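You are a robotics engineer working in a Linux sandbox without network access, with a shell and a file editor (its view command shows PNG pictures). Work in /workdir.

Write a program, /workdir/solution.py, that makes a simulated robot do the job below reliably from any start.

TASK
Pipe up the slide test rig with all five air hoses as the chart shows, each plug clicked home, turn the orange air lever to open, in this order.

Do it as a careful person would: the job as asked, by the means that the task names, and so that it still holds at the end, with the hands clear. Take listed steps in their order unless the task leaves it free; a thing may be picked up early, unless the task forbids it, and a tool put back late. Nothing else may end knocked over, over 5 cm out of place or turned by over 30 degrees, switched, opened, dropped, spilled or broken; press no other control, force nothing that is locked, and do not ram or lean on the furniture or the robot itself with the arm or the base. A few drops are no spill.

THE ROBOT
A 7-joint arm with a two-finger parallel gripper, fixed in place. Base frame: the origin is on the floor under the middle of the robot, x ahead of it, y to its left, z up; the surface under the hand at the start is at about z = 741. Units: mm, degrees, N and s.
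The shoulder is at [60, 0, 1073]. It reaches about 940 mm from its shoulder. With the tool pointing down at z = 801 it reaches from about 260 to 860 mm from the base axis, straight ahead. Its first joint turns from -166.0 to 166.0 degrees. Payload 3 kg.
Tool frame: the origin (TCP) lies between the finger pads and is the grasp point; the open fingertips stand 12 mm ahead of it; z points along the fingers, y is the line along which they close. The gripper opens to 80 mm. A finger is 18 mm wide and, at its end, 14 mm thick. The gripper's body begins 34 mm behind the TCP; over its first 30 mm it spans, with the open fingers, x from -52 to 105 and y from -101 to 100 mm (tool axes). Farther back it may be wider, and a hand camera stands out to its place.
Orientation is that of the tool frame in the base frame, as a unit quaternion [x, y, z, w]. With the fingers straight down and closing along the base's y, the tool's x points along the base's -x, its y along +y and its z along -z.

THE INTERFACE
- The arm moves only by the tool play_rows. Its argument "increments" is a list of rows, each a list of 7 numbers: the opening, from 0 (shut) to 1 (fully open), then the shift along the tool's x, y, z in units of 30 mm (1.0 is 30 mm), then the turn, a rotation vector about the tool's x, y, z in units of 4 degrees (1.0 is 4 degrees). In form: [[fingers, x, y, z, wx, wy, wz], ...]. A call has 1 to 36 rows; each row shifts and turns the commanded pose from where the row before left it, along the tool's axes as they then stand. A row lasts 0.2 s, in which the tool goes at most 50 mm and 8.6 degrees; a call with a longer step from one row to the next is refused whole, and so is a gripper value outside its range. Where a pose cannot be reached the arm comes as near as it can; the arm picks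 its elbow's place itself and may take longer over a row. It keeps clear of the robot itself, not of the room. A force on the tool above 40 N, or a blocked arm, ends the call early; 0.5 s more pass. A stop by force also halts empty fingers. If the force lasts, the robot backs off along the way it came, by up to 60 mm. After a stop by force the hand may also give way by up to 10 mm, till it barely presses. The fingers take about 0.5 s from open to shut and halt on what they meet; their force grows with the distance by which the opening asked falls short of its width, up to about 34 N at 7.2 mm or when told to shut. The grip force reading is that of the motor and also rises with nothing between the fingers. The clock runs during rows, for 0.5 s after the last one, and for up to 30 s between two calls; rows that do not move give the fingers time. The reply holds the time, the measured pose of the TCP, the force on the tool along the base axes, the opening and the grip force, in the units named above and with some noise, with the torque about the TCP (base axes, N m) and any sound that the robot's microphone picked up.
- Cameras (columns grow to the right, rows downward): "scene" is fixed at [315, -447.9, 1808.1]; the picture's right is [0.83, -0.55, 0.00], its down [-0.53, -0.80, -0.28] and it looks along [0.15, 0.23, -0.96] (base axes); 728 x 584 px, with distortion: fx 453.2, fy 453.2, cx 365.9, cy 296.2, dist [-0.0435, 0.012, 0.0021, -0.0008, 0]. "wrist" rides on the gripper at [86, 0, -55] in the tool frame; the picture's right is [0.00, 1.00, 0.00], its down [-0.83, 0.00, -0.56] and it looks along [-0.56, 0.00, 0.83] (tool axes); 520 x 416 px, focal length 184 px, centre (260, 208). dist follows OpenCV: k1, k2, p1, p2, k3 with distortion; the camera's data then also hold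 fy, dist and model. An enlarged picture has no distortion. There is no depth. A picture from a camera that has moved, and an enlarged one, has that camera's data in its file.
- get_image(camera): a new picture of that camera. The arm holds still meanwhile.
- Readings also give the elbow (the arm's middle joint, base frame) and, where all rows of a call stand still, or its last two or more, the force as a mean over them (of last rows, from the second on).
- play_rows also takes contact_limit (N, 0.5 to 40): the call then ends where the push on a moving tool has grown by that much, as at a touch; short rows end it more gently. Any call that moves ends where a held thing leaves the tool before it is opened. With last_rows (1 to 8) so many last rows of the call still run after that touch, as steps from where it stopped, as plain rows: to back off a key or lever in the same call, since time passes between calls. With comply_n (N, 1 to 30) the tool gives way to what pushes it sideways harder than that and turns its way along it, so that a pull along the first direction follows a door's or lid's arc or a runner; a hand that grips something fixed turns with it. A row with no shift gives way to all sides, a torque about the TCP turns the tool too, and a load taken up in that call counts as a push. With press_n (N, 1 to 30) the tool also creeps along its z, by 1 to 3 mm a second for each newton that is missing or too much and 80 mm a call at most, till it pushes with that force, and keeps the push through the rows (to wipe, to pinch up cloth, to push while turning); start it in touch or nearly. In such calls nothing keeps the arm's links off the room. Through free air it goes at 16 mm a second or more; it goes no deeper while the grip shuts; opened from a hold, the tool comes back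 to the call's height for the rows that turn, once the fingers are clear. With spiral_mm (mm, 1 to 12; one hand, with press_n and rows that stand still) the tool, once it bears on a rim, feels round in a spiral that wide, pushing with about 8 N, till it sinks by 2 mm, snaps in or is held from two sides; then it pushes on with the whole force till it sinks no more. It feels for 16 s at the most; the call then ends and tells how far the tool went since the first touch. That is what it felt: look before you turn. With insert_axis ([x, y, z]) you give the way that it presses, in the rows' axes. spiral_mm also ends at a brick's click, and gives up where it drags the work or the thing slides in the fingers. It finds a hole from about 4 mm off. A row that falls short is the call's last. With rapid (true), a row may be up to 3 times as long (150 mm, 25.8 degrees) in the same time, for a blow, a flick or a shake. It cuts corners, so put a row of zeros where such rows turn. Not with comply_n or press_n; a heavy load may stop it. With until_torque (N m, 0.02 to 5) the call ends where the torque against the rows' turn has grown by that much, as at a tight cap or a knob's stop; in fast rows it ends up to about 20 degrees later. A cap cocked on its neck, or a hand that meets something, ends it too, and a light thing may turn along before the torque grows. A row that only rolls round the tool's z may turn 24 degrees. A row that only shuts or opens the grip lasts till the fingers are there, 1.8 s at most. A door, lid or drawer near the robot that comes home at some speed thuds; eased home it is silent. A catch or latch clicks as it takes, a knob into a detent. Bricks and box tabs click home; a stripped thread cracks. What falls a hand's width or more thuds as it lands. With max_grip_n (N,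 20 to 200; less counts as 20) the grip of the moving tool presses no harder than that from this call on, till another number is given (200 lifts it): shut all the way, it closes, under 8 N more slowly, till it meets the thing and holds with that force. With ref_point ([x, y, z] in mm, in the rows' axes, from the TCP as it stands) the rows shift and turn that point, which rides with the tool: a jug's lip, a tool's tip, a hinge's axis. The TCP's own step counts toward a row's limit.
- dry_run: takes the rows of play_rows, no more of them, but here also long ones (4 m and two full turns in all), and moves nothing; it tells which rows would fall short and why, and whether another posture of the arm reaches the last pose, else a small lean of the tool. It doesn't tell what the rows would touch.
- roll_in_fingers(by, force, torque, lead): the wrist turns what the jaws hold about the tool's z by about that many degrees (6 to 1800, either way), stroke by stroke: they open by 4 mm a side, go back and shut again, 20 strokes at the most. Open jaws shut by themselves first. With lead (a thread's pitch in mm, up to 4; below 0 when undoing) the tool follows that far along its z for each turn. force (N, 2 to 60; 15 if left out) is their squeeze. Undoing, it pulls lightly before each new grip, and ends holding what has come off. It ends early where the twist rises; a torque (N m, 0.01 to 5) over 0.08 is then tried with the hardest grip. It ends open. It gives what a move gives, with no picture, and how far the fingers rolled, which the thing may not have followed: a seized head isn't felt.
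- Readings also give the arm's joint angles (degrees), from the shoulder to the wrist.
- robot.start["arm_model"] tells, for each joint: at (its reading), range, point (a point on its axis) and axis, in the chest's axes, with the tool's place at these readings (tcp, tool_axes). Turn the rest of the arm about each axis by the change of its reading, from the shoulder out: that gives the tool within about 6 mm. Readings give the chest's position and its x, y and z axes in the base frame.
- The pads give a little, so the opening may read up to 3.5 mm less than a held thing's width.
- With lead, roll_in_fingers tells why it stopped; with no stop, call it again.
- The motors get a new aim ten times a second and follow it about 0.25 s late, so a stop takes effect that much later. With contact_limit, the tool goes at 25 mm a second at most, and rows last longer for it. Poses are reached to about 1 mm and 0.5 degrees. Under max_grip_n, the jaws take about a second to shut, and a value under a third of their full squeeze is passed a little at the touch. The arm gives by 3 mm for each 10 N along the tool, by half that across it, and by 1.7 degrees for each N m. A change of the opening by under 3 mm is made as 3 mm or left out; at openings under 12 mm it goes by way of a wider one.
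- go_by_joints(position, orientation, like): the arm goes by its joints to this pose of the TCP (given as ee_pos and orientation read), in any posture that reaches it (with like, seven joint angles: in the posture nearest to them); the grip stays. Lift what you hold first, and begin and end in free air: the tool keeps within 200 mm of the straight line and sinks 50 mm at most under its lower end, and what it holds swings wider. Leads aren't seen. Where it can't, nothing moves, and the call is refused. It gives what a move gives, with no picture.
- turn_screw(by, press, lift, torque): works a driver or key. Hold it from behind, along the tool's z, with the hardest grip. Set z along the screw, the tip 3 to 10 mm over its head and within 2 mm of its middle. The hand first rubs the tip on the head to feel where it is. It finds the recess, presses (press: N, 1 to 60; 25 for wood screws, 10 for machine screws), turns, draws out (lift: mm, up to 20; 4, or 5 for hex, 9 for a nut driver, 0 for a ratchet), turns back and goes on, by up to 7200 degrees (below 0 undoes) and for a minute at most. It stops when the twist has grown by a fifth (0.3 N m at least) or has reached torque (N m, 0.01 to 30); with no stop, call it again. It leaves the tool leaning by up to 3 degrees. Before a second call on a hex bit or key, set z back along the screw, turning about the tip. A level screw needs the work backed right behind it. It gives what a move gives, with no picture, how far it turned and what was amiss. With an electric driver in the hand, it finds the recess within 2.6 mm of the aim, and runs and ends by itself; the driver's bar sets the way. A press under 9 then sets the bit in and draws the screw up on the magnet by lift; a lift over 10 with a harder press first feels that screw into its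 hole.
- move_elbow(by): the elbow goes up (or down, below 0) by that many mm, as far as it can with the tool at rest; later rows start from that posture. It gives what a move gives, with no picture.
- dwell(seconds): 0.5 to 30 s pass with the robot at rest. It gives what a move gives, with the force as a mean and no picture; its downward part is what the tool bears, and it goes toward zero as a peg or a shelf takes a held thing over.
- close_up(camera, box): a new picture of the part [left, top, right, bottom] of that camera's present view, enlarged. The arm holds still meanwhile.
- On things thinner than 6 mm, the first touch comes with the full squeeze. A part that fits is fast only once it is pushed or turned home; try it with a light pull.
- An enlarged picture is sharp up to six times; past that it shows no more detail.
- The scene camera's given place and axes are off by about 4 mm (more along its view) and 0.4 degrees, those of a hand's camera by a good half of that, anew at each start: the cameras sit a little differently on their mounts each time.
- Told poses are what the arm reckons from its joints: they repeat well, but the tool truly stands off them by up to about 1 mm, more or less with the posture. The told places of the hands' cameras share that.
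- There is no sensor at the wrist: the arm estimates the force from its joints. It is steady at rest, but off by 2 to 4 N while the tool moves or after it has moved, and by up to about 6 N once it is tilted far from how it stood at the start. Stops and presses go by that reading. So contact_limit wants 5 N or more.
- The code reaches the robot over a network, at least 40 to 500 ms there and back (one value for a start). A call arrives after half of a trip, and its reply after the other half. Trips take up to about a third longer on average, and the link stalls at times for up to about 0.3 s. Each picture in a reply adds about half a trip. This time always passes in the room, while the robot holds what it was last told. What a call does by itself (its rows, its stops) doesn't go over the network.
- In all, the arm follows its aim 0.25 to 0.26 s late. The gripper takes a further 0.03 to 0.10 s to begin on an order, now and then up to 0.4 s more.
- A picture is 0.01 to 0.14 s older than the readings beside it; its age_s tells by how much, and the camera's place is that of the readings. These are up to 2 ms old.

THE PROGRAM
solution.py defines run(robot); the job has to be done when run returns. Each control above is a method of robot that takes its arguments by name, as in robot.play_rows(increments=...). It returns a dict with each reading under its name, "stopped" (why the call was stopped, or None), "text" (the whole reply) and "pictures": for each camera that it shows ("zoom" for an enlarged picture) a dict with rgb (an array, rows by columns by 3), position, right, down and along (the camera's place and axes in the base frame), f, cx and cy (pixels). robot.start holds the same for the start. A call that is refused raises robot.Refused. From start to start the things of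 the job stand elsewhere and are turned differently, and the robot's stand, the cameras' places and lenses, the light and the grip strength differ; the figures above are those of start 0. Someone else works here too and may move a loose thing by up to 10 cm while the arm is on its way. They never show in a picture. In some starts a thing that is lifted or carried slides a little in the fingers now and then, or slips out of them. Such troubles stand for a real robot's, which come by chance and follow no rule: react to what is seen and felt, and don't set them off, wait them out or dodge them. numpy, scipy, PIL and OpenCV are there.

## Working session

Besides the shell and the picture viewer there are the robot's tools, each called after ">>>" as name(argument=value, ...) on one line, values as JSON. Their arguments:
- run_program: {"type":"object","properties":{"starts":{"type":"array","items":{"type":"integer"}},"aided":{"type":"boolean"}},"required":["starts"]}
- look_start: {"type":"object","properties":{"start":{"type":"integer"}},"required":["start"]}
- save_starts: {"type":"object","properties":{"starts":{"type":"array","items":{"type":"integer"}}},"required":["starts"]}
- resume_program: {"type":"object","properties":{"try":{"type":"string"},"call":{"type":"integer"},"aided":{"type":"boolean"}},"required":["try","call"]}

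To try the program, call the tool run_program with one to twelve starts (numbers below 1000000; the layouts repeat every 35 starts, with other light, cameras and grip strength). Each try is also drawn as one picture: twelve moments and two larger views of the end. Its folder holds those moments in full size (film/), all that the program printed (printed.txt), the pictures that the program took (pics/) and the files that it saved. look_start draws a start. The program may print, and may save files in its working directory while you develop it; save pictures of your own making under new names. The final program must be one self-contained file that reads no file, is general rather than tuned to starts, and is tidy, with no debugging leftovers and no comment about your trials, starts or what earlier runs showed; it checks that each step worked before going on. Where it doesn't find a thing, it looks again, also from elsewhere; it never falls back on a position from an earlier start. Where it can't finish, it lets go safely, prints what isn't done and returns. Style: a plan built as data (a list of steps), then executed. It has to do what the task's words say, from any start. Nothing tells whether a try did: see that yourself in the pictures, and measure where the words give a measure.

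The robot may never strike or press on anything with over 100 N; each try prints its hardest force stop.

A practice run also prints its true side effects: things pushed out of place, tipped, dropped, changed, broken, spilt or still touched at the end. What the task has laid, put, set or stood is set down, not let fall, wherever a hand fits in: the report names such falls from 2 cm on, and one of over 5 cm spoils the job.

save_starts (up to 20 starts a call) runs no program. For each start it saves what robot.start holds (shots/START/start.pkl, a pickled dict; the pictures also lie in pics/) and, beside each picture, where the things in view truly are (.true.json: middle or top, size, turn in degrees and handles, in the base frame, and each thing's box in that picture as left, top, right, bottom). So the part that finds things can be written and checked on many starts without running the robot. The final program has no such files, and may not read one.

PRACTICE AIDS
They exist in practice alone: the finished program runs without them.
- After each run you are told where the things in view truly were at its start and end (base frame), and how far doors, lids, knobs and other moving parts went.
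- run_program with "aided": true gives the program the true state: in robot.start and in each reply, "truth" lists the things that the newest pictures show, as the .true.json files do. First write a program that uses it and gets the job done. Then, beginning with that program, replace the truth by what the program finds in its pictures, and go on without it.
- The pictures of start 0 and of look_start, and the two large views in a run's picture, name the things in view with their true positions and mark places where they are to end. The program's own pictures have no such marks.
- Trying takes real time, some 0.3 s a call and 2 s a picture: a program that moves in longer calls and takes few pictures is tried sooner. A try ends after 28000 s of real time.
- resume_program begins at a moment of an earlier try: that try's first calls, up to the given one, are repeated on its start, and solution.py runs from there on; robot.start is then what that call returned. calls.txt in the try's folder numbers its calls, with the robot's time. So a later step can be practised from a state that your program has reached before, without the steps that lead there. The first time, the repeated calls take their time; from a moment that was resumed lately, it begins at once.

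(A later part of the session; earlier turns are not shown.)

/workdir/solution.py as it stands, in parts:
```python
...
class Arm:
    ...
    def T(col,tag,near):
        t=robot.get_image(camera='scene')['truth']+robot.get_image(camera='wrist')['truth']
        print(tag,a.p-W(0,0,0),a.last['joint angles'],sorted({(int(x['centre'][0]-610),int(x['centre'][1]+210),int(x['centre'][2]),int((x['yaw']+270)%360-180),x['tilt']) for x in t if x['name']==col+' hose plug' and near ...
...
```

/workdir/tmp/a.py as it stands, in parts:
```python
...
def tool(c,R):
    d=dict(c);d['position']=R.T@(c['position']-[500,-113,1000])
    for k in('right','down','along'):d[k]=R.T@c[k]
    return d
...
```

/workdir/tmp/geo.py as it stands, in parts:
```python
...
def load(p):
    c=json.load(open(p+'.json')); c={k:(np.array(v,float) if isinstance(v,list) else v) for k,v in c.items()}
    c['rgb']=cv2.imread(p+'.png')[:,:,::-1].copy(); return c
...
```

View /workdir/tmp/m.png

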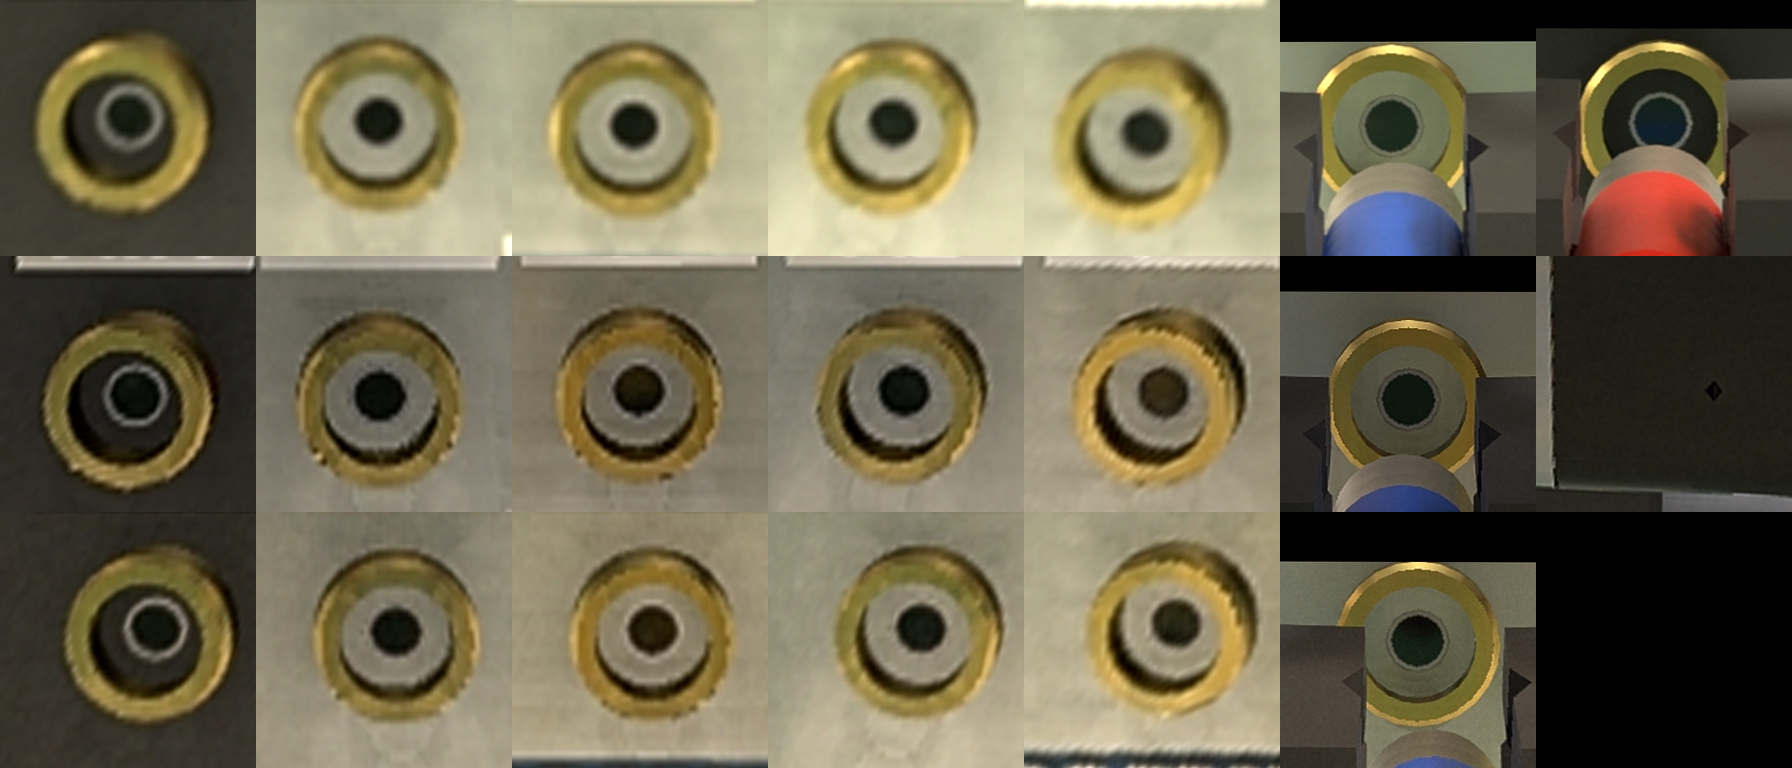

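```bash
mkdir -p /workdir/src; cd /workdir; cat > src/a_head.py <<'E'
"""Pipe up the slide test rig as its chart shows, then open the air lever.

The work is done in the rig's frame: the origin is under port P on the face of
the rig, the first axis (a) runs into the rig, the second (u) to the left along
it, and the third is the height. Lengths are in mm and angles in degrees.
A tool pose is (a, u, z, yaw, tilt); a plug's pose is (a, u, z, heading, pitch).
"""
import itertools
from dataclasses import dataclass

import cv2
import numpy as np
from scipy import ndimage, optimize
from scipy.spatial.transform import Rotation

# The rig, the hoses and the bench.
TABLE_Z = 741.0
HOSE_Z = TABLE_Z + 3.0
PLUG_Z = TABLE_Z + 6.5
PORT_Z = TABLE_Z + 41.0
RIG_TOP = TABLE_Z + 108.0
PORTS = {"AIR": 350.0, "OPEN A": 250.0, "SHUT A": 170.0, "A2": 70.0, "A4": 35.0,
         "P": 0.0, "B4": -35.0, "B2": -70.0, "SHUT B": -170.0, "OPEN B": -250.0}
HOSE_LENGTH = {"blue": 300.0, "yellow": 440.0, "red": 605.0}
PLUG_HALF = 23.0
SEATED_A = -13.0
MAT_CENTRE = np.array([-175.0, 50.0])
MAT_HALF = np.array([130.0, 415.0])
LEVER_PIVOT = np.array([26.0, 350.0])
LEVER_ARM = 46.0


class Setback(Exception):
    """A step did not turn out as planned."""


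# ---------------------------------------------------------------- geometry

def unit(heading):
    angle = np.radians(heading)
    return np.stack([np.cos(angle), np.sin(angle)], axis=-1)


def bearing(vector):
    return np.degrees(np.arctan2(vector[..., 1], vector[..., 0]))


def wrap(angle):
    return (angle + 180.0) % 360.0 - 180.0


def length(vector):
    return np.linalg.norm(vector, axis=-1)


def at_height(points, z):
    points = np.asarray(points, float)
    return np.concatenate([points, np.broadcast_to(z, points.shape[:-1])[..., None]], axis=-1)


def mesh(*axes):
    return np.stack(np.meshgrid(*axes, indexing="ij"), axis=-1)


def lattice(*axes):
    return mesh(*axes).reshape(-1, len(axes)).astype(float)


def tool_axes(yaw, tilt):
    """Fingers down, leaning forward by `tilt`, with the camera behind them."""
    return Rotation.from_euler("ZY", [yaw, -tilt], degrees=True).as_matrix() * [-1, 1, -1]


def plug_axis(pose):
    pitch = np.radians(pose[..., 4])
    return at_height(unit(pose[..., 3]) * np.cos(pitch)[..., None], np.sin(pitch))


def maximise(score, guess, spread, rounds=8, count=240):
    """Cross-entropy search; `score` rates an array of parameter rows."""
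    random = np.random.default_rng(0)
    mean, spread = np.array(guess, float), np.array(spread, float)
    cover = np.diag(spread ** 2)
    for _ in range(rounds):
        rows = random.multivariate_normal(mean, cover, count, method="eigh")
        best = rows[np.argsort(score(rows))[-count // 8:]]
        cover = 0.75 * (best - mean).T @ (best - mean) / len(best) + 0.25 * cover
        mean = best.mean(axis=0)
    return mean, float(score(mean[None])[0])


class Frame:
    """A level frame, placed and turned in the robot's base frame."""

    def __init__(self, x=0.0, y=0.0, yaw=0.0, z=0.0):
        self.origin = np.array([x, y, z], float)
        self.yaw = yaw
        self.axes = Rotation.from_euler("z", yaw, degrees=True).as_matrix()

    def to_base(self, points):
        return self.origin + np.asarray(points) @ self.axes.T

    def from_base(self, points):
        return (np.asarray(points) - self.origin) @ self.axes

    def moved(self, a, u, yaw, z=0.0):
        x, y, height = self.to_base([a, u, z])
        return Frame(x, y, self.yaw + yaw, height)


E
cat > src/b_vision.py <<'E'
# ------------------------------------------------------------------ vision

def ramp(values, low, high):
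    return np.clip((values - low) / (high - low), 0.0, 1.0)


def lookup(image, pixels):
    """Interpolated values of an image at (column, row) places; 0 outside."""
    return ndimage.map_coordinates(image, [pixels[..., 1], pixels[..., 0]], order=1)


class Camera:
    """Where a picture was taken from; `mount` corrects the camera's told place."""

    def __init__(self, picture, frame, mount=np.zeros(6)):
        told = np.array([picture[key] for key in ("right", "down", "along")], float)
        self.eye = frame.from_base(np.array(picture["position"]) + mount[:3] @ told)
        self.axes = Rotation.from_rotvec(mount[3:], degrees=True).as_matrix() @ told @ frame.axes
        self.focal = picture["f"]
        self.centre = np.array([picture["cx"], picture["cy"]]) - 0.5
        self.distortion = picture.get("dist")

    def project(self, points):
        local = (points - self.eye) @ self.axes.T
        flat = local[..., :2] / np.maximum(local[..., 2:], 1.0)
        if self.distortion is not None:
            radius = np.minimum((flat ** 2).sum(axis=-1, keepdims=True), 1.5)
            flat = flat * (1 + self.distortion[0] * radius + self.distortion[1] * radius ** 2)
        return flat * self.focal + self.centre

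    def cast(self, points, z):
        """Where the lines of sight through these points meet the level z."""
        rays = points - self.eye
        return (self.eye + rays * (z - self.eye[2]) / rays[..., 2:])[..., :2]


class View(Camera):
    """A picture, with maps of how much each pixel looks like each material."""

    def __init__(self, picture, frame, mount=np.zeros(6)):
        super().__init__(picture, frame, mount)
        self.picture = picture
        red, green, blue = cv2.split(cv2.GaussianBlur(picture["rgb"].astype(np.float32), (0, 0), 0.7))
        top = np.maximum(np.maximum(red, green), blue) + 10.0
        low = np.minimum(np.minimum(red, green), blue) + 10.0
        self.light = np.log(top)
        self.maps = {"blue": ramp((blue - np.maximum(red, green)) / top, 0.10, 0.38),
                     "red": ramp((red - np.maximum(green, blue)) / top, 0.25, 0.55),
                     "yellow": ramp((np.minimum(red, green) - blue) / top, 0.27, 0.52),
                     "green": ramp((green - np.maximum(red, blue)) / top, 0.06, 0.16),
                     "grey": ramp(low / top, 0.50, 0.68),
                     "seen": np.ones_like(top)}
        self.maps["black"] = ramp(self.light - np.median(self.light), -0.25, -0.65)

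    def sample(self, name, points):
        return lookup(self.maps[name], self.project(points))


def find_mat(view):
    """The rig's frame, roughly, from the green mat in a view given in the base frame."""
    cell = 6.0
    grid = mesh(np.arange(-400, 1250, cell), np.arange(-1050, 1050, cell))
    green = view.sample("green", at_height(grid, TABLE_Z))
    best = (0.0, None)
    for yaw in np.arange(-90.0, 90.0, 3.0):
        local = mesh(*[np.arange(-80, 81) * cell] * 2) @ Frame(yaw=yaw).axes[:2, :2]
        beyond = (np.abs(local) - MAT_HALF).max(axis=-1)
        kernel = (beyond < 0) - 2.0 * ((beyond > 10) & (beyond < 40))
        fit = cv2.filter2D(green, -1, kernel.astype(np.float32), borderType=cv2.BORDER_CONSTANT)
        if fit.max() > best[0]:
            best = (fit.max(), [*grid[np.unravel_index(fit.argmax(), fit.shape)], yaw])
    if best[0] * cell ** 2 < 0.35 * 4 * MAT_HALF.prod():
        return None
    steps = np.linspace(-0.97, 0.97, 24)
    rim = np.vstack([lattice([-1, 1], steps), lattice(steps[::2], [-1, 1])])
    outward = np.trunc(rim)

    def contrast(rows):
        total = 0.0
        for offset in (-8.0, -2.0, 2.0, 8.0):
            a, u = (rim * MAT_HALF + offset * outward).T
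            points = (rows[:, None, :2] + a[:, None] * unit(rows[:, None, 2])
                      + u[:, None] * unit(rows[:, None, 2] + 90))
            total = total - np.sign(offset) * view.sample("green", at_height(points, TABLE_Z)).mean(axis=1)
        return total

    (x, y, yaw), _ = maximise(contrast, best[1], [8, 8, 1.5])
    if unit(yaw) @ [x, y] < 0:
        yaw += 180.0
    return Frame(x, y, wrap(yaw)).moved(*-MAT_CENTRE, 0.0)


def bore_contrast(view, places):
    """How much darker a bore at each place would be than its rim, all the way round."""
    circle = np.insert(unit(np.arange(0, 360, 22.5)), 0, 0.0, axis=1)
    rim, edge, core = (lookup(view.light, view.project(places[..., None, :] + radius * circle))
                       for radius in (3.7, 2.6, 1.2))
    step = rim - (2 * edge + core) / 3
    return step.mean(axis=-1) - 0.5 * step.std(axis=-1)


def find_port_row(view):
    """The shift along a and u that brings the valve block's five ports to where they are seen."""
    shifts = lattice(np.arange(-30, 30, 1.0), np.arange(-22, 22, 0.7), [0])
    row = lattice([0], [u for u in PORTS.values() if abs(u) < 100], [PORT_Z])
    contrast = np.clip(bore_contrast(view, shifts[:, None] + row), -0.2, 0.6).mean(axis=1)
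    return shifts[contrast.argmax(), :2] if contrast.max() > 0.2 else None


def find_bore(view, u, within):
    """The place on the rig's face where the bore of the port near u is seen, or None."""
    steps = np.arange(-within, within + 0.1, 0.5)
    places = lattice([0], u + steps, PORT_Z + steps)
    start = places[bore_contrast(view, places).argmax()]
    place, contrast = maximise(lambda rows: bore_contrast(view, rows), start, [0, 0.3, 0.3], 4, 80)
    return place if contrast > 0.15 else None


def adjust(frame, mount, sightings):
    """The rig's frame and the camera's mount that best fit (picture, port's u, pixel) sightings."""
    def misfit(values):
        trial = frame.moved(*values[:4])
        errors = [(Camera(picture, trial, values[4:]).project(np.array([0, u, PORT_Z])) - pixel)
                  * 1000.0 / picture["f"] for picture, u, pixel in sightings]
        return np.concatenate([*errors, [trial.origin[2] / 1.5], values[4:7] / 2.5, values[7:] / 0.3])

    fit = optimize.least_squares(misfit, np.r_[0, 0, 0, 0, mount], loss="soft_l1", x_scale="jac")
    return frame.moved(*fit.x[:4]), fit.x[4:], np.median(np.abs(fit.fun))


def plug_points(view, poses, points):
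    """Places on plugs from rows of (distance toward the tip, radius, angle from the side in view)."""
    centre, axis = poses[:, None, :3], plug_axis(poses)[:, None]
    side = np.cross(axis, view.eye - centre)
    side /= length(side)[..., None]
    near, across = (points[:, 1:2] * unit(points[:, 2])).T
    return centre + points[:, :1] * axis + near[:, None] * np.cross(side, axis) + across[:, None] * side


PLUG_PARTS = {"body": lattice([-12, -7, -2, 3], [6.5], [-45, -15, 15, 45]),
              "flank": lattice([-12, -7, -2, 3], [8.5], [-90, 90]),
              "sleeve": lattice([8, 11.5], [6.5], [-45, -15, 15, 45]),
              "boot": lattice([-21, -19], [3.3], [-30, 0, 30]),
              "hose": lattice([-28, -26], [2.2], [0])}


def plug_likeness(view, colour, poses):
    """How well plugs at these poses match the picture, from 0 to 1."""
    def share(name, part):
        return view.sample(name, plug_points(view, poses, PLUG_PARTS[part])).mean(axis=1)

    body = share(colour, "body")
    sleeve = (share("grey", "sleeve") + 1 - share(colour, "sleeve") - share("green", "sleeve")) / 2
    boot = (share("black", "boot") + 1 - share(colour, "boot")) / 2
    return (3 * body + 2 * sleeve + 2 * boot + share(colour, "hose") + 1 - share(colour, "flank")) / 9


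def plug_outline(view, pose, held):
    """Points just inside and just outside the visible outline of a plug's coloured body."""
    to_eye = view.eye - pose[:3]
    along = to_eye @ plug_axis(pose)
    aside = np.sqrt(to_eye @ to_eye - along ** 2)
    gap = max(0.3, 2.0 * length(to_eye) / view.focal)
    lengthwise = np.array([gap * length(to_eye) / aside, 0, 0])
    radial = np.array([0, gap, 0])
    arc = np.linspace(-55, 55, 9)
    grazing = np.degrees(np.arccos(6.5 / aside))
    parts = [(lattice([5.5], [6.5], arc), lengthwise),
             (lattice([-13.8] if held else np.linspace(-13, 4, 6), [6.5], [-grazing, grazing]), radial)]
    if along < -1.2 * aside:
        flanks = np.arange(90, 141, 7.0)
        parts += [(lattice([-14], [6.5], np.r_[flanks, -flanks]), radial),
                  (lattice([-15], [4.3], np.linspace(-90, 90, 9)), -radial)]
    else:
        parts += [(lattice([-15], [5.0 if along < -15 else 6.0], arc), -lengthwise)]
    return (np.vstack([points - step for points, step in parts]),
            np.vstack([points + step for points, step in parts]))


def fit_plug(view, colour, pose, spread, held=False):
    """The pose near the given one whose outline fits best, and how sharp that fit is (0 to 1)."""
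    inner, outer = plug_outline(view, pose, held)
    start, spread = np.array(pose, float), np.array(spread, float)
    scale = view.focal / length(view.eye - pose[:3])
    for blur, share in ((0.5 * spread[:3].max() * scale, 1.0), (1.2, 0.4)):
        image = cv2.GaussianBlur(view.maps[colour], (0, 0), blur)

        def contrast(poses):
            inside, outside = (lookup(image, view.project(plug_points(view, poses, points)))
                               for points in (inner, outer))
            stray = (((poses - start) / np.maximum(spread, 1e-3)) ** 2).sum(axis=1)
            return (inside - outside).mean(axis=1) - 0.002 * stray / blur

        pose, sharpness = maximise(contrast, pose, spread * share, 10)
    return pose, sharpness


class Sheet:
    """A view laid flat on the table, one cell to the millimetre."""

    def __init__(self, view, low, high):
        self.view, self.low = view, np.array(low, float)
        points = at_height(mesh(np.arange(low[0], high[0]), np.arange(low[1], high[1])), HOSE_Z)
        pixels = view.project(points).astype(np.float32)
        self.maps = {name: cv2.remap(view.maps[name], pixels, None, cv2.INTER_LINEAR)
                     for name in (*HOSE_LENGTH, "seen")}

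    def cells(self, points):
        return (points - self.low)[..., ::-1]

    def read(self, image, points):
        return lookup(image, self.cells(points))

    def draw(self, image, points, width, value):
        line = np.round(self.cells(points) * 8).astype(np.int32)
        cv2.polylines(image, [line], False, value, int(width), shift=3)


def find_plugs(sheet, colour):
    """The poses of the plugs of one colour that lie on the table, the clearest first."""
    view = sheet.view
    bulk = cv2.GaussianBlur(sheet.maps[colour], (0, 0), 4.5)
    peaks = np.argwhere((bulk > 0.55) & (bulk == ndimage.maximum_filter(bulk, 7))) + sheet.low
    found = []
    for peak in peaks[peaks[:, 0] < -8]:
        trials = lattice(peak[0] + np.arange(-6, 7, 3), peak[1] + np.arange(-6, 7, 3),
                         [PLUG_Z], np.arange(-180, 180, 15), [0])
        trials[:, :2] += 5.0 * unit(trials[:, 3])
        likeness = plug_likeness(view, colour, trials)
        if likeness.max() > 0.6:
            found.append(maximise(lambda poses: plug_likeness(view, colour, poses),
                                  trials[likeness.argmax()], [1.5, 1.5, 0, 8, 0], 4, 120))
    plugs = []
    for pose, likeness in sorted(found, key=lambda item: -item[1]):
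        body = pose[:2] - 5.0 * unit(pose[3])
        if likeness > 0.7 and all(length(body - other[:2] + 5.0 * unit(other[3])) > 11 for other in plugs):
            plugs.append(fit_plug(view, colour, pose, [1, 1, 0, 3, 0])[0])
    return plugs


def trace_hose(sheet, colour, start, heading, goals, step=4.0):
    """Follow a hose from a plug's boot by a beam search.

    `goals` are the (place, heading) of the other boots. Gives the cheapest path to each goal
    that is reached, as {index: (cost, path)}, and under None the part that is clearly seen.
    """
    own = cv2.GaussianBlur(sheet.maps[colour], (0, 0), 1.2)
    others = sum(sheet.maps[name] for name in HOSE_LENGTH if name != colour)
    toll = np.minimum(1.0 - np.minimum(own / 0.85, 1.0), 1.0 - 0.7 * np.minimum(others, 1.0))
    turns = np.array([-36, -22, -12, -5, 0, 5, 12, 22, 36.0])
    paths, headings, costs = np.array([[start]]), np.array([heading]), np.zeros(1)
    results = {None: (0.0, paths[0])}
    full = HOSE_LENGTH[colour]
    for count in range(1, int(1.2 * full / step)):
        parent = np.repeat(np.arange(len(paths)), len(turns))
        turn = np.tile(turns, len(paths))
        headings = headings[parent] + turn
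        tips = paths[parent, -1] + step * unit(headings)
        costs = costs[parent] + 1.0 - sheet.read(1.0 - toll, tips) + 0.8 * (turn / 36) ** 2
        order = np.argsort(costs)
        keys = np.round(at_height(tips / 2.5, headings / 20))[order] @ [1e6, 1e3, 1]
        keep = order[np.sort(np.unique(keys, return_index=True)[1])[:160]]
        paths = np.concatenate([paths[parent[keep]], tips[keep, None]], axis=1)
        headings, costs = headings[keep], costs[keep]
        if count * step < full and costs[0] - 0.5 * count < results[None][0]:
            results[None] = (costs[0] - 0.5 * count, paths[0])
        for index, (place, toward) in enumerate(goals):
            arrived = (length(paths[:, -1] - place) < 5) & (np.abs(wrap(headings - toward)) < 60)
            if arrived.any():
                cost = costs[arrived.argmax()] + 0.1 * abs(count * step - full)
                if cost < results.get(index, (0.45 * full / step,))[0]:
                    results[index] = (cost, paths[arrived.argmax()])
    return results


E
cat > tmp/dev.py <<'E'
import pickle,json,sys,glob,time
import numpy as np,cv2
np.set_printoptions(precision=1,suppress=True,linewidth=200)
def build(parts=None):
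    return ''.join(open(f).read() for f in sorted(glob.glob('/workdir/src/[a-y]_*.py')))
exec(compile(build(),'sol','exec'),globals())
def true_frame(s):
    t=json.load(open(f'/workdir/shots/{s%35}/pics/000_scene.true.json'))['things']
    L=[x for x in t if 'lever' in x['name']][0]
    p=np.array(L['pivot']);h=np.array(L['handles'][0]); d=(p-h)[:2]
    yaw=np.round((np.degrees(np.arctan2(d[1],d[0]))-90)/45)*45
    return Frame(p[0],p[1],yaw).moved(-26,-350,0)
def tplugs(truth,F):
    return [(x['name'].split()[0],np.r_[F.from_base(x['centre']),wrap(x['yaw']+90-F.yaw),x['tilt']]) for x in truth if 'plug' in x['name']]
def save(ims,cols,f='/workdir/tmp/m.png'):
    ims=list(ims); H=max(i.shape[0] for i in ims); W=max(i.shape[1] for i in ims)
    o=np.zeros(((len(ims)+cols-1)//cols*H,cols*W,3),np.uint8)
    for k,i in enumerate(ims): o[k//cols*H:k//cols*H+i.shape[0],k%cols*W:k%cols*W+i.shape[1]]=i
    cv2.imwrite(f,o[:,:,::-1])
E
cat > tmp/t2.py <<'E'
exec(open('/workdir/tmp/dev.py').read())
for s in range(35):
    d=pickle.load(open(f'shots/{s}/start.pkl','rb')); T=true_frame(s)
    t0=time.time(); F=find_mat(View(d['pictures']['scene'],Frame()))
    print(s,None if F is None else (T.from_base(F.origin)[:2],round(F.yaw-T.yaw,1)),round(time.time()-t0,1),end=' | ')
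E
python3 tmp/t2.py
```

```text
0 (array([ -3.9, -10.2]), np.float64(-0.0)) 1.3 | 1 (array([ 2.6, -2.7]), np.float64(0.1)) 1.4 | 2 (array([  3.3, -17.8]), np.float64(0.1)) 1.4 | 3 (array([ -2.8, -22.1]), np.float64(0.1)) 1.4 | 4 (array([-3.4, -8.2]), np.float64(0.5)) 1.3 | 5 (array([-4.5, -9.9]), np.float64(-0.3)) 1.1 | 6 (array([ 5.8, -5.9]), np.float64(0.0)) 1.1 | 7 (array([-10.3, -17. ]), np.float64(0.0)) 1.0 | 8 (array([  3.1, -12. ]), np.float64(0.2)) 1.3 | 9 (array([ 7.1, -8.1]), np.float64(0.0)) 1.4 | 10 (array([  2.1, -11.2]), np.float64(0.1)) 1.4 | 11 (array([ -4.9, -11.3]), np.float64(-0.2)) 1.3 | 12 (array([  5. , -15.4]), np.float64(-0.3)) 1.3 | 13 (array([-7.4, -2.4]), np.float64(0.1)) 1.3 | 14 (array([  0.2, -26.2]), np.float64(-0.0)) 1.3 | 15 (array([8. , 0.4]), np.float64(0.2)) 1.3 | 16 (array([  9.8, -10.9]), np.float64(-0.1)) 1.0 | 17 (array([ -5.2, -13.5]), np.float64(0.5)) 1.0 | 18 (array([-4.3,  2. ]), np.float64(-0.3)) 1.0 | 19 (array([   3.9, -168.5]), np.float64(-0.3)) 0.9 | 20 (array([  9.3, -14.9]), np.float64(-0.0)) 0.9 | 21 (array([ -6.5, -13.4]), np.float64(0.3)) 0.7 | 22 (array([  3.1, -10.4]), np.float64(-0.1)) 0.9 | 23 (array([ -0.3, -10.1]), np.float64(0.3)) 0.9 | 24 (array([ -3.2, -13.5]), np.float64(-0.5)) 0.9 | 25 (array([-4.1, -6.1]), np.float64(0.3)) 0.9 | 26 (array([ -4.6, -12.4]), np.float64(0.3)) 0.6 | 27 (array([ -0. , -23.5]), np.float64(0.0)) 0.6 | 28 (array([  2.3, -11.6]), np.float64(0.1)) 0.6 | 29 (array([-7.3, -7.7]), np.float64(-0.4)) 0.6 | 30 (array([  0.9, -18.8]), np.float64(0.0)) 0.8 | 31 (array([  7.2, -13.6]), np.float64(0.2)) 0.8 | 32 (array([ -3.3, -14.8]), np.float64(-0.2)) 0.6 | 33 (array([  0.2, -10.6]), np.float64(-0.6)) 0.6 | 34 (array([ -5.1, -14.6]), np.float64(0.3)) 0.6 | 
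```

```bash
cd /workdir; cat > tmp/t3.py <<'E'
exec(open('/workdir/tmp/dev.py').read())
R=[]
for s in range(35):
    d=pickle.load(open(f'shots/{s}/start.pkl','rb')); T=true_frame(s)
    v=View(d['pictures']['scene'],T)
    a=np.arange(-400,0,.5);u=np.arange(-500,560,.5)
    g=v.sample('green',at_height(mesh(a,u),741))>0.5
    pa=g[:,(u>-300)&(u<0)].mean(1)>0.3; pu=g[(a>-290)&(a<-60)].mean(0)>0.3
    R.append([a[pa].min(),a[pa].max(),u[pu].min(),u[pu].max()])
R=np.array(R);print(np.median(R,0),np.median(R[:,1]-R[:,0]),np.median(R[:,3]-R[:,2]),(R[:,3]-R[:,2]),R[:,1]-R[:,0])
E
python3 tmp/t3.py
```

```text
[-303.5  -47.5 -379.   456.5] 256.0 834.5 [836.5 835.  832.5 835.  833.  841.5 836.5 825.  832.5 837.5 837.  832.5 783.  833.  832.5 842.  739.  829.5 833.5 649.  742.5 804.5 638.  840.5 836.5 839.5 835.  780.  834.5 841.5 844.5 841.5 833.5
 838.  835. ] [256.5 255.  255.5 257.  255.  259.  257.5 252.5 254.5 256.5 257.  255.5 257.5 254.5 255.5 258.5 256.  254.   68.  245.  255.5 254.  254.5 260.  256.5 257.  254.  260.  255.  247.  259.  257.5 256.5
 258.5 256.5]
```

```bash
cd /workdir; sed -i 's/MAT_CENTRE = np.array(\[-175.0, 50.0\])/MAT_CENTRE = np.array([-175.0, 39.0])/; s/MAT_HALF = np.array(\[130.0, 415.0\])/MAT_HALF = np.array([128.0, 418.0])/' src/a_head.py; cat > tmp/t4.py <<'E'
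exec(open('/workdir/tmp/dev.py').read())
np.set_printoptions(precision=2)
def outline_img(v,pose,held,im=None):
    im=v.picture['rgb'].copy() if im is None else im
    i,o=plug_outline(v,pose,held)
    for p in v.project(plug_points(v,pose[None],(i+o)/2))[0]: cv2.circle(im,tuple(np.round(p*8).astype(int)),10,(255,255,255),-1,cv2.LINE_AA,3)
    return im
ims=[]
for s in (6,4,11):
    D=pickle.load(open(f'runs/010_start{s}/data.pkl','rb')); T=true_frame(s)
    F=T.moved(6,-8,0.3); mount=np.zeros(6)
    ports=[x['pic'] for x in D if x['tag']=='port']
    sh=find_port_row(View(ports[1],F)); print('shift',sh); F=F.moved(*sh,0)
    S=[]
    for p in ports:
        v=View(p,F,mount)
        for n,u in PORTS.items():
            px=v.project(np.array([0,u,PORT_Z]))
            if 25<px[0]<495 and 25<px[1]<390 and abs(v.eye[1]-u)<1.0*-v.eye[0]:
                b=find_bore(v,u,6)
                if b is not None: S.append((p,u,v.project(b)))
                else: print('none',n)
    t0=time.time();F,mount,err=adjust(F,mount,S)
    print(s,len(S),'frame err',T.from_base(F.origin),F.yaw-T.yaw,'mount',mount,err,time.time()-t0)
    print(np.array([(View(p,F,mount).project(np.array([0,u,PORT_Z]))-px)*170/p['f'] for p,u,px in S]).T)
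    for x in D:
        k=x['tag'].split()
        if k[0] in('pre','hand','front'):
            v=View(x['pic'],F,mount); col=k[1]
            tcp=F.from_base(x['pos'])
            tp=[q for c,q in tplugs(x['truth'],F) if c==col]
            if not tp: continue
            tp=min(tp,key=lambda q:length(q[:3]-tcp))
            R=F.axes.T@Rotation.from_quat(x['q']).as_matrix(); yaw=bearing(-R[:2,0])
            t0=time.time()
            if k[0]=='pre':
                pose,sh=fit_plug(v,col,np.r_[tp[:2]+[2,-1.5],PLUG_Z,tp[3]+4,0],[2,2,0,4,0])
            else:
                pose,sh=fit_plug(v,col,np.r_[tcp[:2]+7*unit(yaw),tcp[2]-8,yaw,0],[3,3,2.5,1.5,5],True)
            print(x['tag'],pose,round(sh,2),'truth',tp,'d',pose[:3]-tp[:3],round(time.time()-t0,2))
            if k[0]=='front':
                print('   bore',find_bore(v,tcp[1],3),tcp)
            ims.append(outline_img(v,pose,k[0]!='pre'))
save(ims[:12],4)
E
python3 tmp/t4.py
```

```text
shift [-7.   8.8]
6 19 frame err [-1.5  -1.49  0.04] -0.16469228301358207 mount [-2.43 -0.47 -0.09  0.06  0.06  0.12] 0.4006613249012068 0.1404869556427002
[[-0.02  0.2   0.17  0.1   0.06  0.03  0.02 -0.06 -0.19 -0.24 -0.44  0.16  0.12 -0.   -0.13 -0.11 -0.03  0.07  0.08]
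 [-0.04  0.01  0.04  0.11  0.05  0.05  0.06  0.15  0.09  0.08 -0.01  0.08 -0.04 -0.08 -0.1  -0.04 -0.14 -0.16 -0.16]]
pre blue [-136.34  213.87  747.5   -82.05    0.  ] 0.64 truth [-135.12  215.1   747.96  -81.84   90.  ] d [-1.22 -1.22 -0.46] 0.11
hand blue [-136.43  211.11  807.33  -82.08    1.14] 0.73 truth [-135.12  215.1   807.96  -81.84   90.  ] d [-1.31 -3.98 -0.64] 0.14
front blue [-54.96  69.14 781.14  -0.58   3.2 ] 0.69 truth [-56.7   70.32 781.96  -0.84  92.  ] d [ 1.74 -1.18 -0.82] 0.14
   bore [  0.    70.05 781.96] [-63.5   70.1  790.36]
pre yellow [-169.02   97.26  747.5   -56.      0.  ] 0.54 truth [-166.78   98.01  748.96  -58.84   90.  ] d [-2.24 -0.75 -1.46] 0.11
hand yellow [-168.72   96.92  806.94  -58.39    0.61] 0.75 truth [-167.78   99.    808.96  -57.84   90.  ] d [-0.93 -2.08 -2.02] 0.14
front yellow [-57.79  34.54 781.     0.03   1.03] 0.72 truth [-58.6   34.32 782.96   0.16  90.  ] d [ 0.8   0.22 -1.96] 0.14
   bore [  0.    36.69 780.34] [-63.8   35.2  791.36]
pre red [-285.88  -21.38  747.5   -69.03    0.  ] 0.6 truth [-284.44  -20.33  747.96  -68.84   90.  ] d [-1.44 -1.05 -0.46] 0.1
hand red [-284.75  -23.11  808.11  -69.49    1.33] 0.75 truth [-283.44  -20.33  808.96  -68.84   90.  ] d [-1.31 -2.78 -0.86] 0.13
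front red [-56.9  350.04 783.68  -0.54   1.68] 0.76 truth [-57.51 352.32 783.96   0.16  91.  ] d [ 0.61 -2.28 -0.28] 0.13
   bore [  0.   349.72 782.1 ] [-64.51 351.4  791.96]
shift [-8.   8.1]
4 18 frame err [ 0.59 -0.09 -0.68] 0.07132362259133629 mount [-1.11  1.38 -1.21  0.04 -0.13  0.05] 0.5314434763224845 0.14322757720947266
[[-0.05 -0.1  -0.33  0.09  0.09  0.14  0.17  0.12  0.04  0.13  0.24 -0.02 -0.01 -0.08 -0.16 -0.14 -0.05 -0.08]
 [ 0.09  0.15  0.21 -0.11 -0.23 -0.11 -0.17 -0.16  0.1   0.11  0.09  0.02  0.01 -0.05 -0.02  0.07 -0.01 -0.02]]
pre blue [-128.72 -122.59  747.5    79.58    0.  ] 0.63 truth [-128.9  -123.51  748.68   79.93   90.  ] d [ 0.17  0.92 -1.18] 0.07
hand blue [-128.22 -120.32  806.93   79.43    2.38] 0.79 truth [-128.9  -123.51  808.68   79.93   91.  ] d [ 0.68  3.19 -1.74] 0.1
front blue [-57.09  70.66 781.38  -0.28   2.6 ] 0.77 truth [-60.07  70.85 782.68  -0.07  91.  ] d [ 2.97 -0.19 -1.29] 0.1
   bore [  0.    69.98 782.17] [-65.58  70.72 791.98]
pre yellow [-229.99  225.95  747.5   -89.04    0.  ] 0.61 truth [-230.28  227.34  748.68  -89.07   90.  ] d [ 0.3  -1.39 -1.18] 0.08
hand yellow [-229.65  223.43  806.61  -88.4     0.33] 0.8 truth [-230.29  225.92  807.68  -88.07   89.  ] d [ 0.63 -2.5  -1.06] 0.1
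front yellow [-52.92  35.56 780.97   0.18   0.42] 0.76 truth [-56.57  36.2  782.68  -0.07  89.  ] d [ 3.65 -0.65 -1.71] 0.1
   bore [  0.    34.78 782.46] [-64.71  35.58 792.18]
pre red [-236.6     4.17  747.5   -93.88    0.  ] 0.67 truth [-236.92    4.61  749.68  -94.07   90.  ] d [ 0.32 -0.44 -2.18] 0.07
hand red [-234.21    2.34  862.07  -88.07   -0.01] -0.0 truth [-236.92    4.61  749.68  -94.07   90.  ] d [  2.72  -2.26 112.4 ] 0.1
front red [-114.92  324.32  837.27   -4.36   -0.01] -0.0 truth [-189.55    1.01  749.68  -97.07   90.  ] d [ 74.63 323.31  87.6 ] 0.09
   bore None [-121.9   324.85  845.28]
shift [-6.   6.7]
11 19 frame err [-0.36  0.46 -0.18] 0.05161564230892424 mount [ 1.07 -0.33 -1.7  -0.07 -0.16  0.22] 0.30363941532361605 0.1387495994567871
[[ 0.03  0.13  0.16  0.09  0.01  0.04  0.08 -0.01  0.01  0.05 -0.13 -0.13 -0.05 -0.04 -0.06 -0.02 -0.13  0.   -0.  ]
 [-0.09 -0.06 -0.02 -0.02 -0.09 -0.06 -0.05  0.02 -0.08 -0.05 -0.05  0.04  0.12  0.04  0.01  0.13  0.17  0.05  0.03]]
pre blue [-135.65  -55.36  747.5    89.21    0.  ] 0.61 truth [-136.33  -56.22  749.18   89.95   90.  ] d [ 0.68  0.86 -1.68] 0.1
hand blue [-135.65  -53.63  803.47   90.34    0.65] 0.79 truth [-137.04  -56.93  805.18   89.95   90.  ] d [ 1.39  3.3  -1.71] 0.13
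front blue [-55.19  68.37 777.22   0.13   0.05] 0.75 truth [-58.43  68.16 778.18  -0.05  89.  ] d [ 3.25  0.21 -0.95] 0.13
   bore [  0.    69.73 782.28] [-64.59  69.09 789.78]
pre yellow [-220.53  190.46  747.5   -94.01    0.  ] 0.58 truth [-220.25  190.64  748.18  -94.05   90.  ] d [-0.27 -0.18 -0.68] 0.11
hand yellow [-221.42  189.7   805.71  -94.74    2.54] 0.84 truth [-220.96  191.34  806.18  -95.05   92.  ] d [-0.46 -1.64 -0.47] 0.14
front yellow [-57.44  34.26 779.06  -0.38   2.52] 0.74 truth [-59.88  34.22 780.18  -1.05  92.  ] d [ 2.44  0.04 -1.12] 0.14
   bore [  0.    34.61 782.18] [-64.9   35.14 789.18]
```

View /workdir/tmp/m.png

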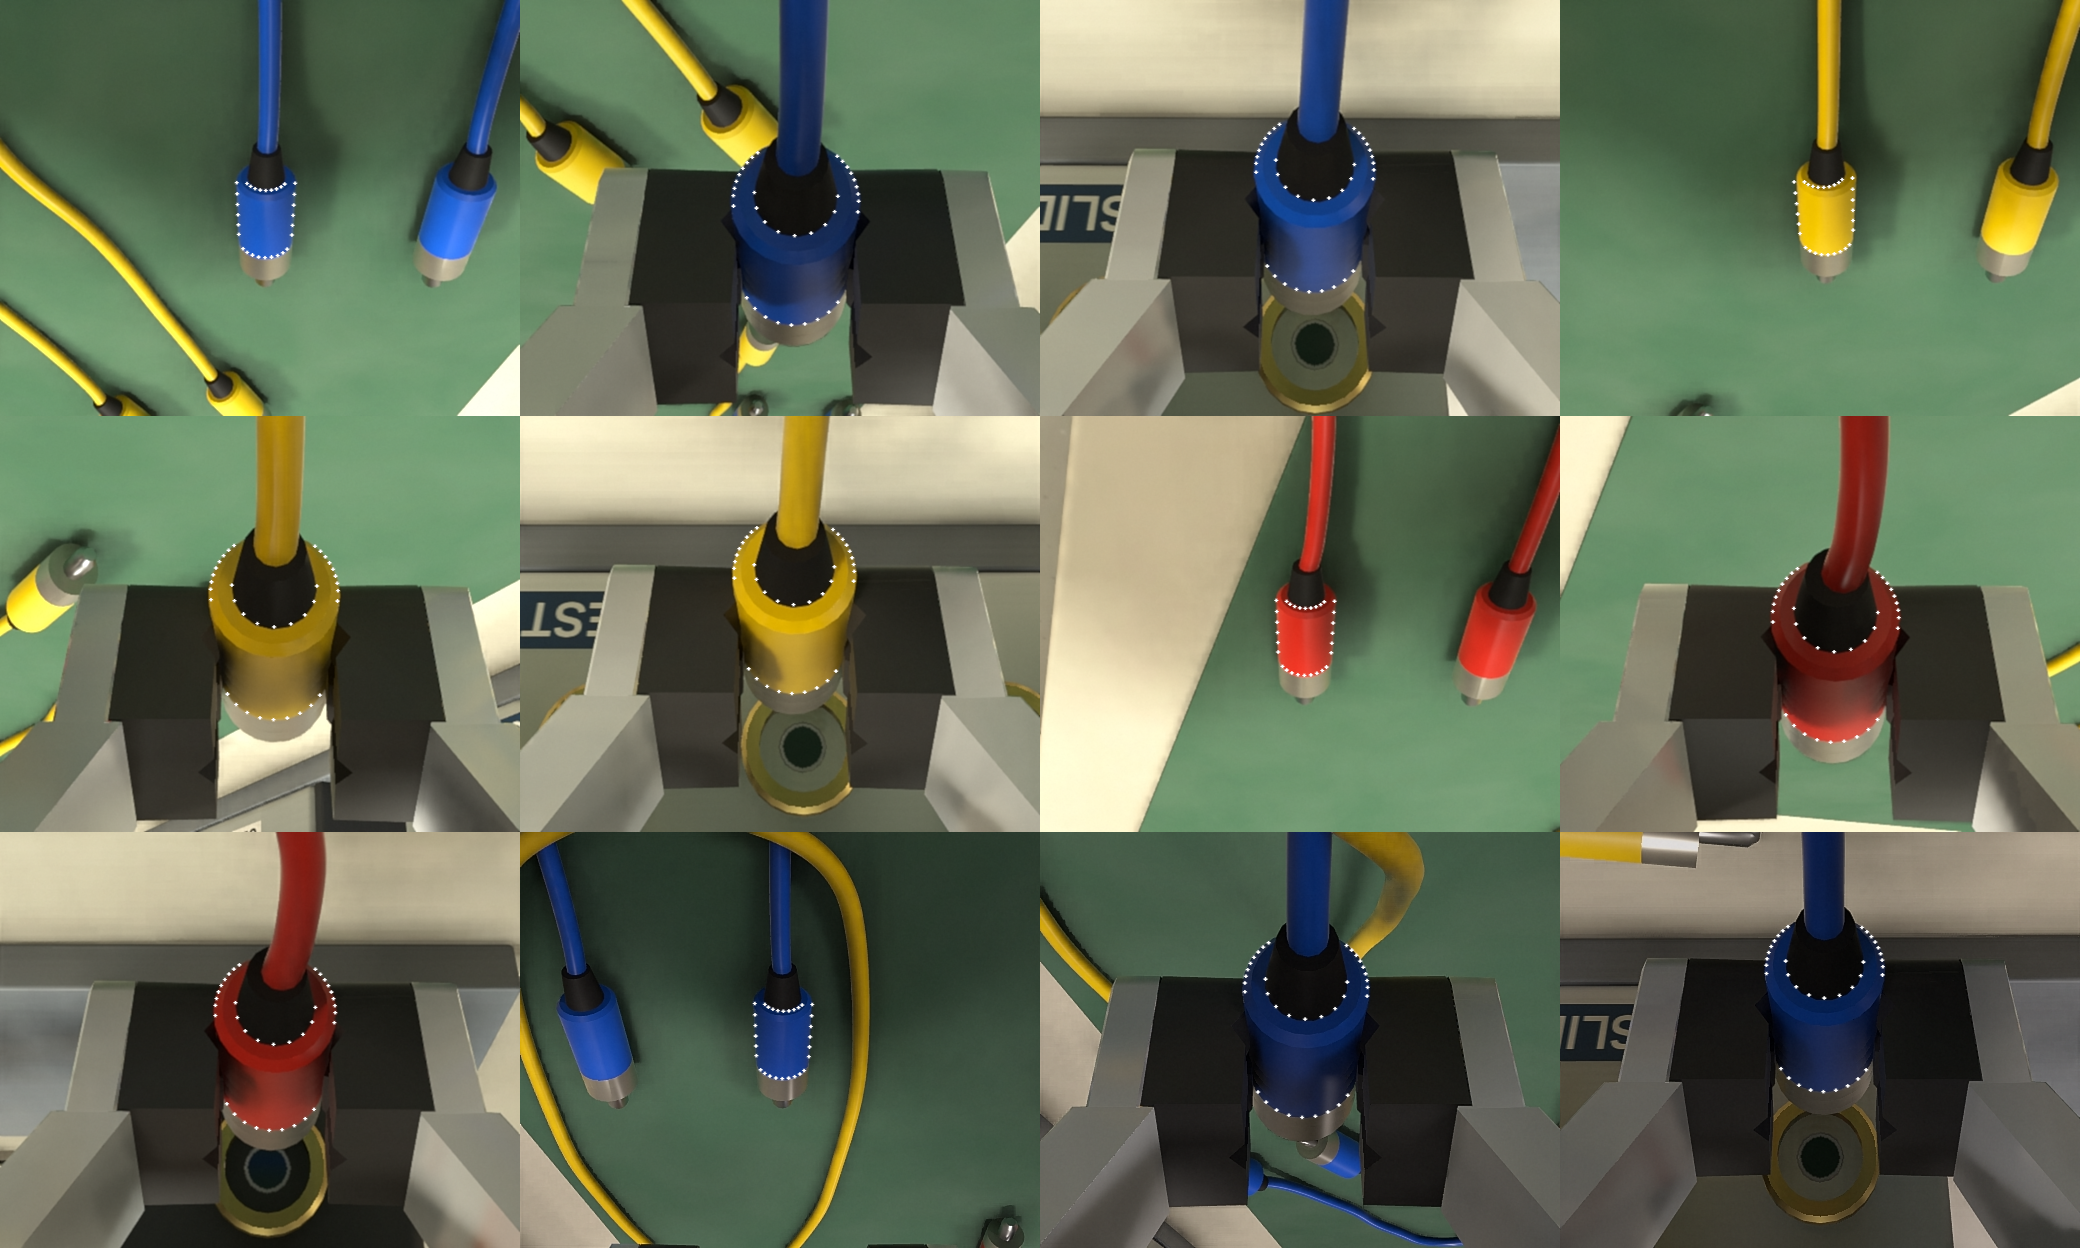

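```bash
cd /workdir; python3 - <<'E'
import re
s=open('src/b_vision.py').read()
s=s.replace('lattice([-14], [6.5], np.r_[flanks, -flanks])','lattice([-14], [6.33], np.r_[flanks, -flanks])').replace('lattice([-15], [4.3], np.linspace(-90, 90, 9))','lattice([-15], [4.2], np.linspace(-90, 90, 9))').replace('np.linspace(-13, 4, 6), [6.5], [-grazing','np.linspace(-13, 4, 6), [6.35], [-grazing').replace('lattice([5.5], [6.5], arc)','lattice([5.5], [6.35], arc)')
open('src/b_vision.py','w').write(s)
s=open('tmp/t4.py').read()
s=s.replace("print('   bore',find_bore(v,tcp[1],3),tcp)","""b=find_bore(v,tcp[1],3); print('   bore',b,tcp)
                if b is not None:
                    c=np.insert(unit(np.arange(0,360,22.5)),0,0,axis=1)
                    print('   prof',np.array([lookup(v.light,v.project(b+r*c)).mean() for r in np.arange(2,4.6,.2)]))
                    im=v.picture['rgb'].copy()
                    for p in v.project(b+3.25*c): cv2.circle(im,tuple(np.round(p*8).astype(int)),6,(255,0,0),-1,cv2.LINE_AA,3)
                    bs.append(cv2.resize(im[270:,200:350],None,fx=2,fy=2))""").replace('ims=[]','ims=[];bs=[]').replace('save(ims[:12],4)','save(bs,4)')
open('tmp/t4.py','w').write(s)
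E
python3 tmp/t4.py | grep -E "^(front|hand|   )" | cut -c1-170
```

```text
hand blue [-136.78  213.32  808.15  -82.09    0.7 ] 0.74 truth [-135.12  215.1   807.96  -81.84   90.  ] d [-1.66 -1.78  0.18] 0.14
front blue [-57.15  69.12 781.96  -0.54   2.71] 0.7 truth [-56.7   70.32 781.96  -0.84  92.  ] d [-0.45 -1.2  -0.  ] 0.14
   bore [  0.    70.05 781.96] [-63.5   70.1  790.36]
   prof [3.63 3.63 3.63 3.63 3.62 3.69 3.98 4.29 4.41 4.38 4.4  4.48 4.51]
hand yellow [-169.85   98.75  807.79  -58.41    0.14] 0.75 truth [-167.78   99.    808.96  -57.84   90.  ] d [-2.07 -0.26 -1.18] 0.14
front yellow [-59.96  34.53 781.86   0.08   0.57] 0.72 truth [-58.6   34.32 782.96   0.16  90.  ] d [-1.36  0.21 -1.1 ] 0.14
   bore [  0.    36.69 780.34] [-63.8   35.2  791.36]
   prof [3.68 3.68 3.68 3.68 3.67 3.76 4.04 4.35 4.48 4.46 4.46 4.52 4.55]
hand red [-285.56  -21.07  808.91  -69.47    0.92] 0.75 truth [-283.44  -20.33  808.96  -68.84   90.  ] d [-2.12 -0.74 -0.06] 0.06
front red [-59.05 350.   784.46  -0.57   1.26] 0.76 truth [-57.51 352.32 783.96   0.16  91.  ] d [-1.54 -2.32  0.5 ] 0.06
   bore [  0.   349.72 782.1 ] [-64.51 351.4  791.96]
   prof [3.55 3.54 3.53 3.53 3.57 3.68 3.97 4.28 4.4  4.31 4.05 3.82 3.75]
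hand blue [-128.57 -122.44  807.82   79.43    1.86] 0.8 truth [-128.9  -123.51  808.68   79.93   91.  ] d [ 0.33  1.07 -0.85] 0.09
front blue [-59.19  70.66 782.25  -0.26   2.1 ] 0.78 truth [-60.07  70.85 782.68  -0.07  91.  ] d [ 0.88 -0.2  -0.43] 0.09
   bore [  0.    69.98 782.17] [-65.58  70.72 791.98]
   prof [3.2  3.2  3.2  3.2  3.19 3.19 3.48 3.9  4.05 4.   4.02 4.14 4.17]
hand yellow [-229.7   225.61  807.5   -88.39   -0.1 ] 0.81 truth [-230.29  225.92  807.68  -88.07   89.  ] d [ 0.59 -0.31 -0.18] 0.09
front yellow [-55.17  35.54 781.88   0.17  -0.04] 0.77 truth [-56.57  36.2  782.68  -0.07  89.  ] d [ 1.4  -0.66 -0.8 ] 0.09
   bore [  0.    34.78 782.46] [-64.71  35.58 792.18]
   prof [3.51 3.52 3.53 3.53 3.55 3.66 3.87 4.05 4.15 4.19 4.2  4.22 4.27]
hand red [-234.21    2.34  862.07  -88.07   -0.01] -0.0 truth [-236.92    4.61  749.68  -94.07   90.  ] d [  2.72  -2.26 112.4 ] 0.09
front red [-114.92  324.32  837.27   -4.36   -0.01] -0.0 truth [-189.55    1.01  749.68  -97.07   90.  ] d [ 74.63 323.31  87.6 ] 0.09
   bore None [-121.9   324.85  845.28]
hand blue [-135.64  -55.79  804.33   90.13    0.12] 0.8 truth [-137.04  -56.93  805.18   89.95   90.  ] d [ 1.39  1.14 -0.84] 0.09
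front blue [-57.45  68.4  778.15   0.11  -0.44] 0.76 truth [-58.43  68.16 778.18  -0.05  89.  ] d [ 0.99  0.24 -0.02] 0.09
   bore [  0.    69.73 782.28] [-64.59  69.09 789.78]
   prof [3.25 3.25 3.26 3.26 3.26 3.42 3.76 4.11 4.26 4.25 4.24 4.29 4.32]
hand yellow [-221.23  191.83  806.56  -94.74    2.06] 0.84 truth [-220.96  191.34  806.18  -95.05   92.  ] d [-0.28  0.49  0.39] 0.09
front yellow [-59.62  34.29 779.92  -0.44   2.02] 0.74 truth [-59.88  34.22 780.18  -1.05  92.  ] d [ 0.26  0.07 -0.25] 0.09
   bore [  0.    34.61 782.18] [-64.9   35.14 789.18]
   prof [3.34 3.33 3.32 3.3  3.28 3.38 3.65 3.98 4.14 4.16 4.17 4.24 4.28]
```

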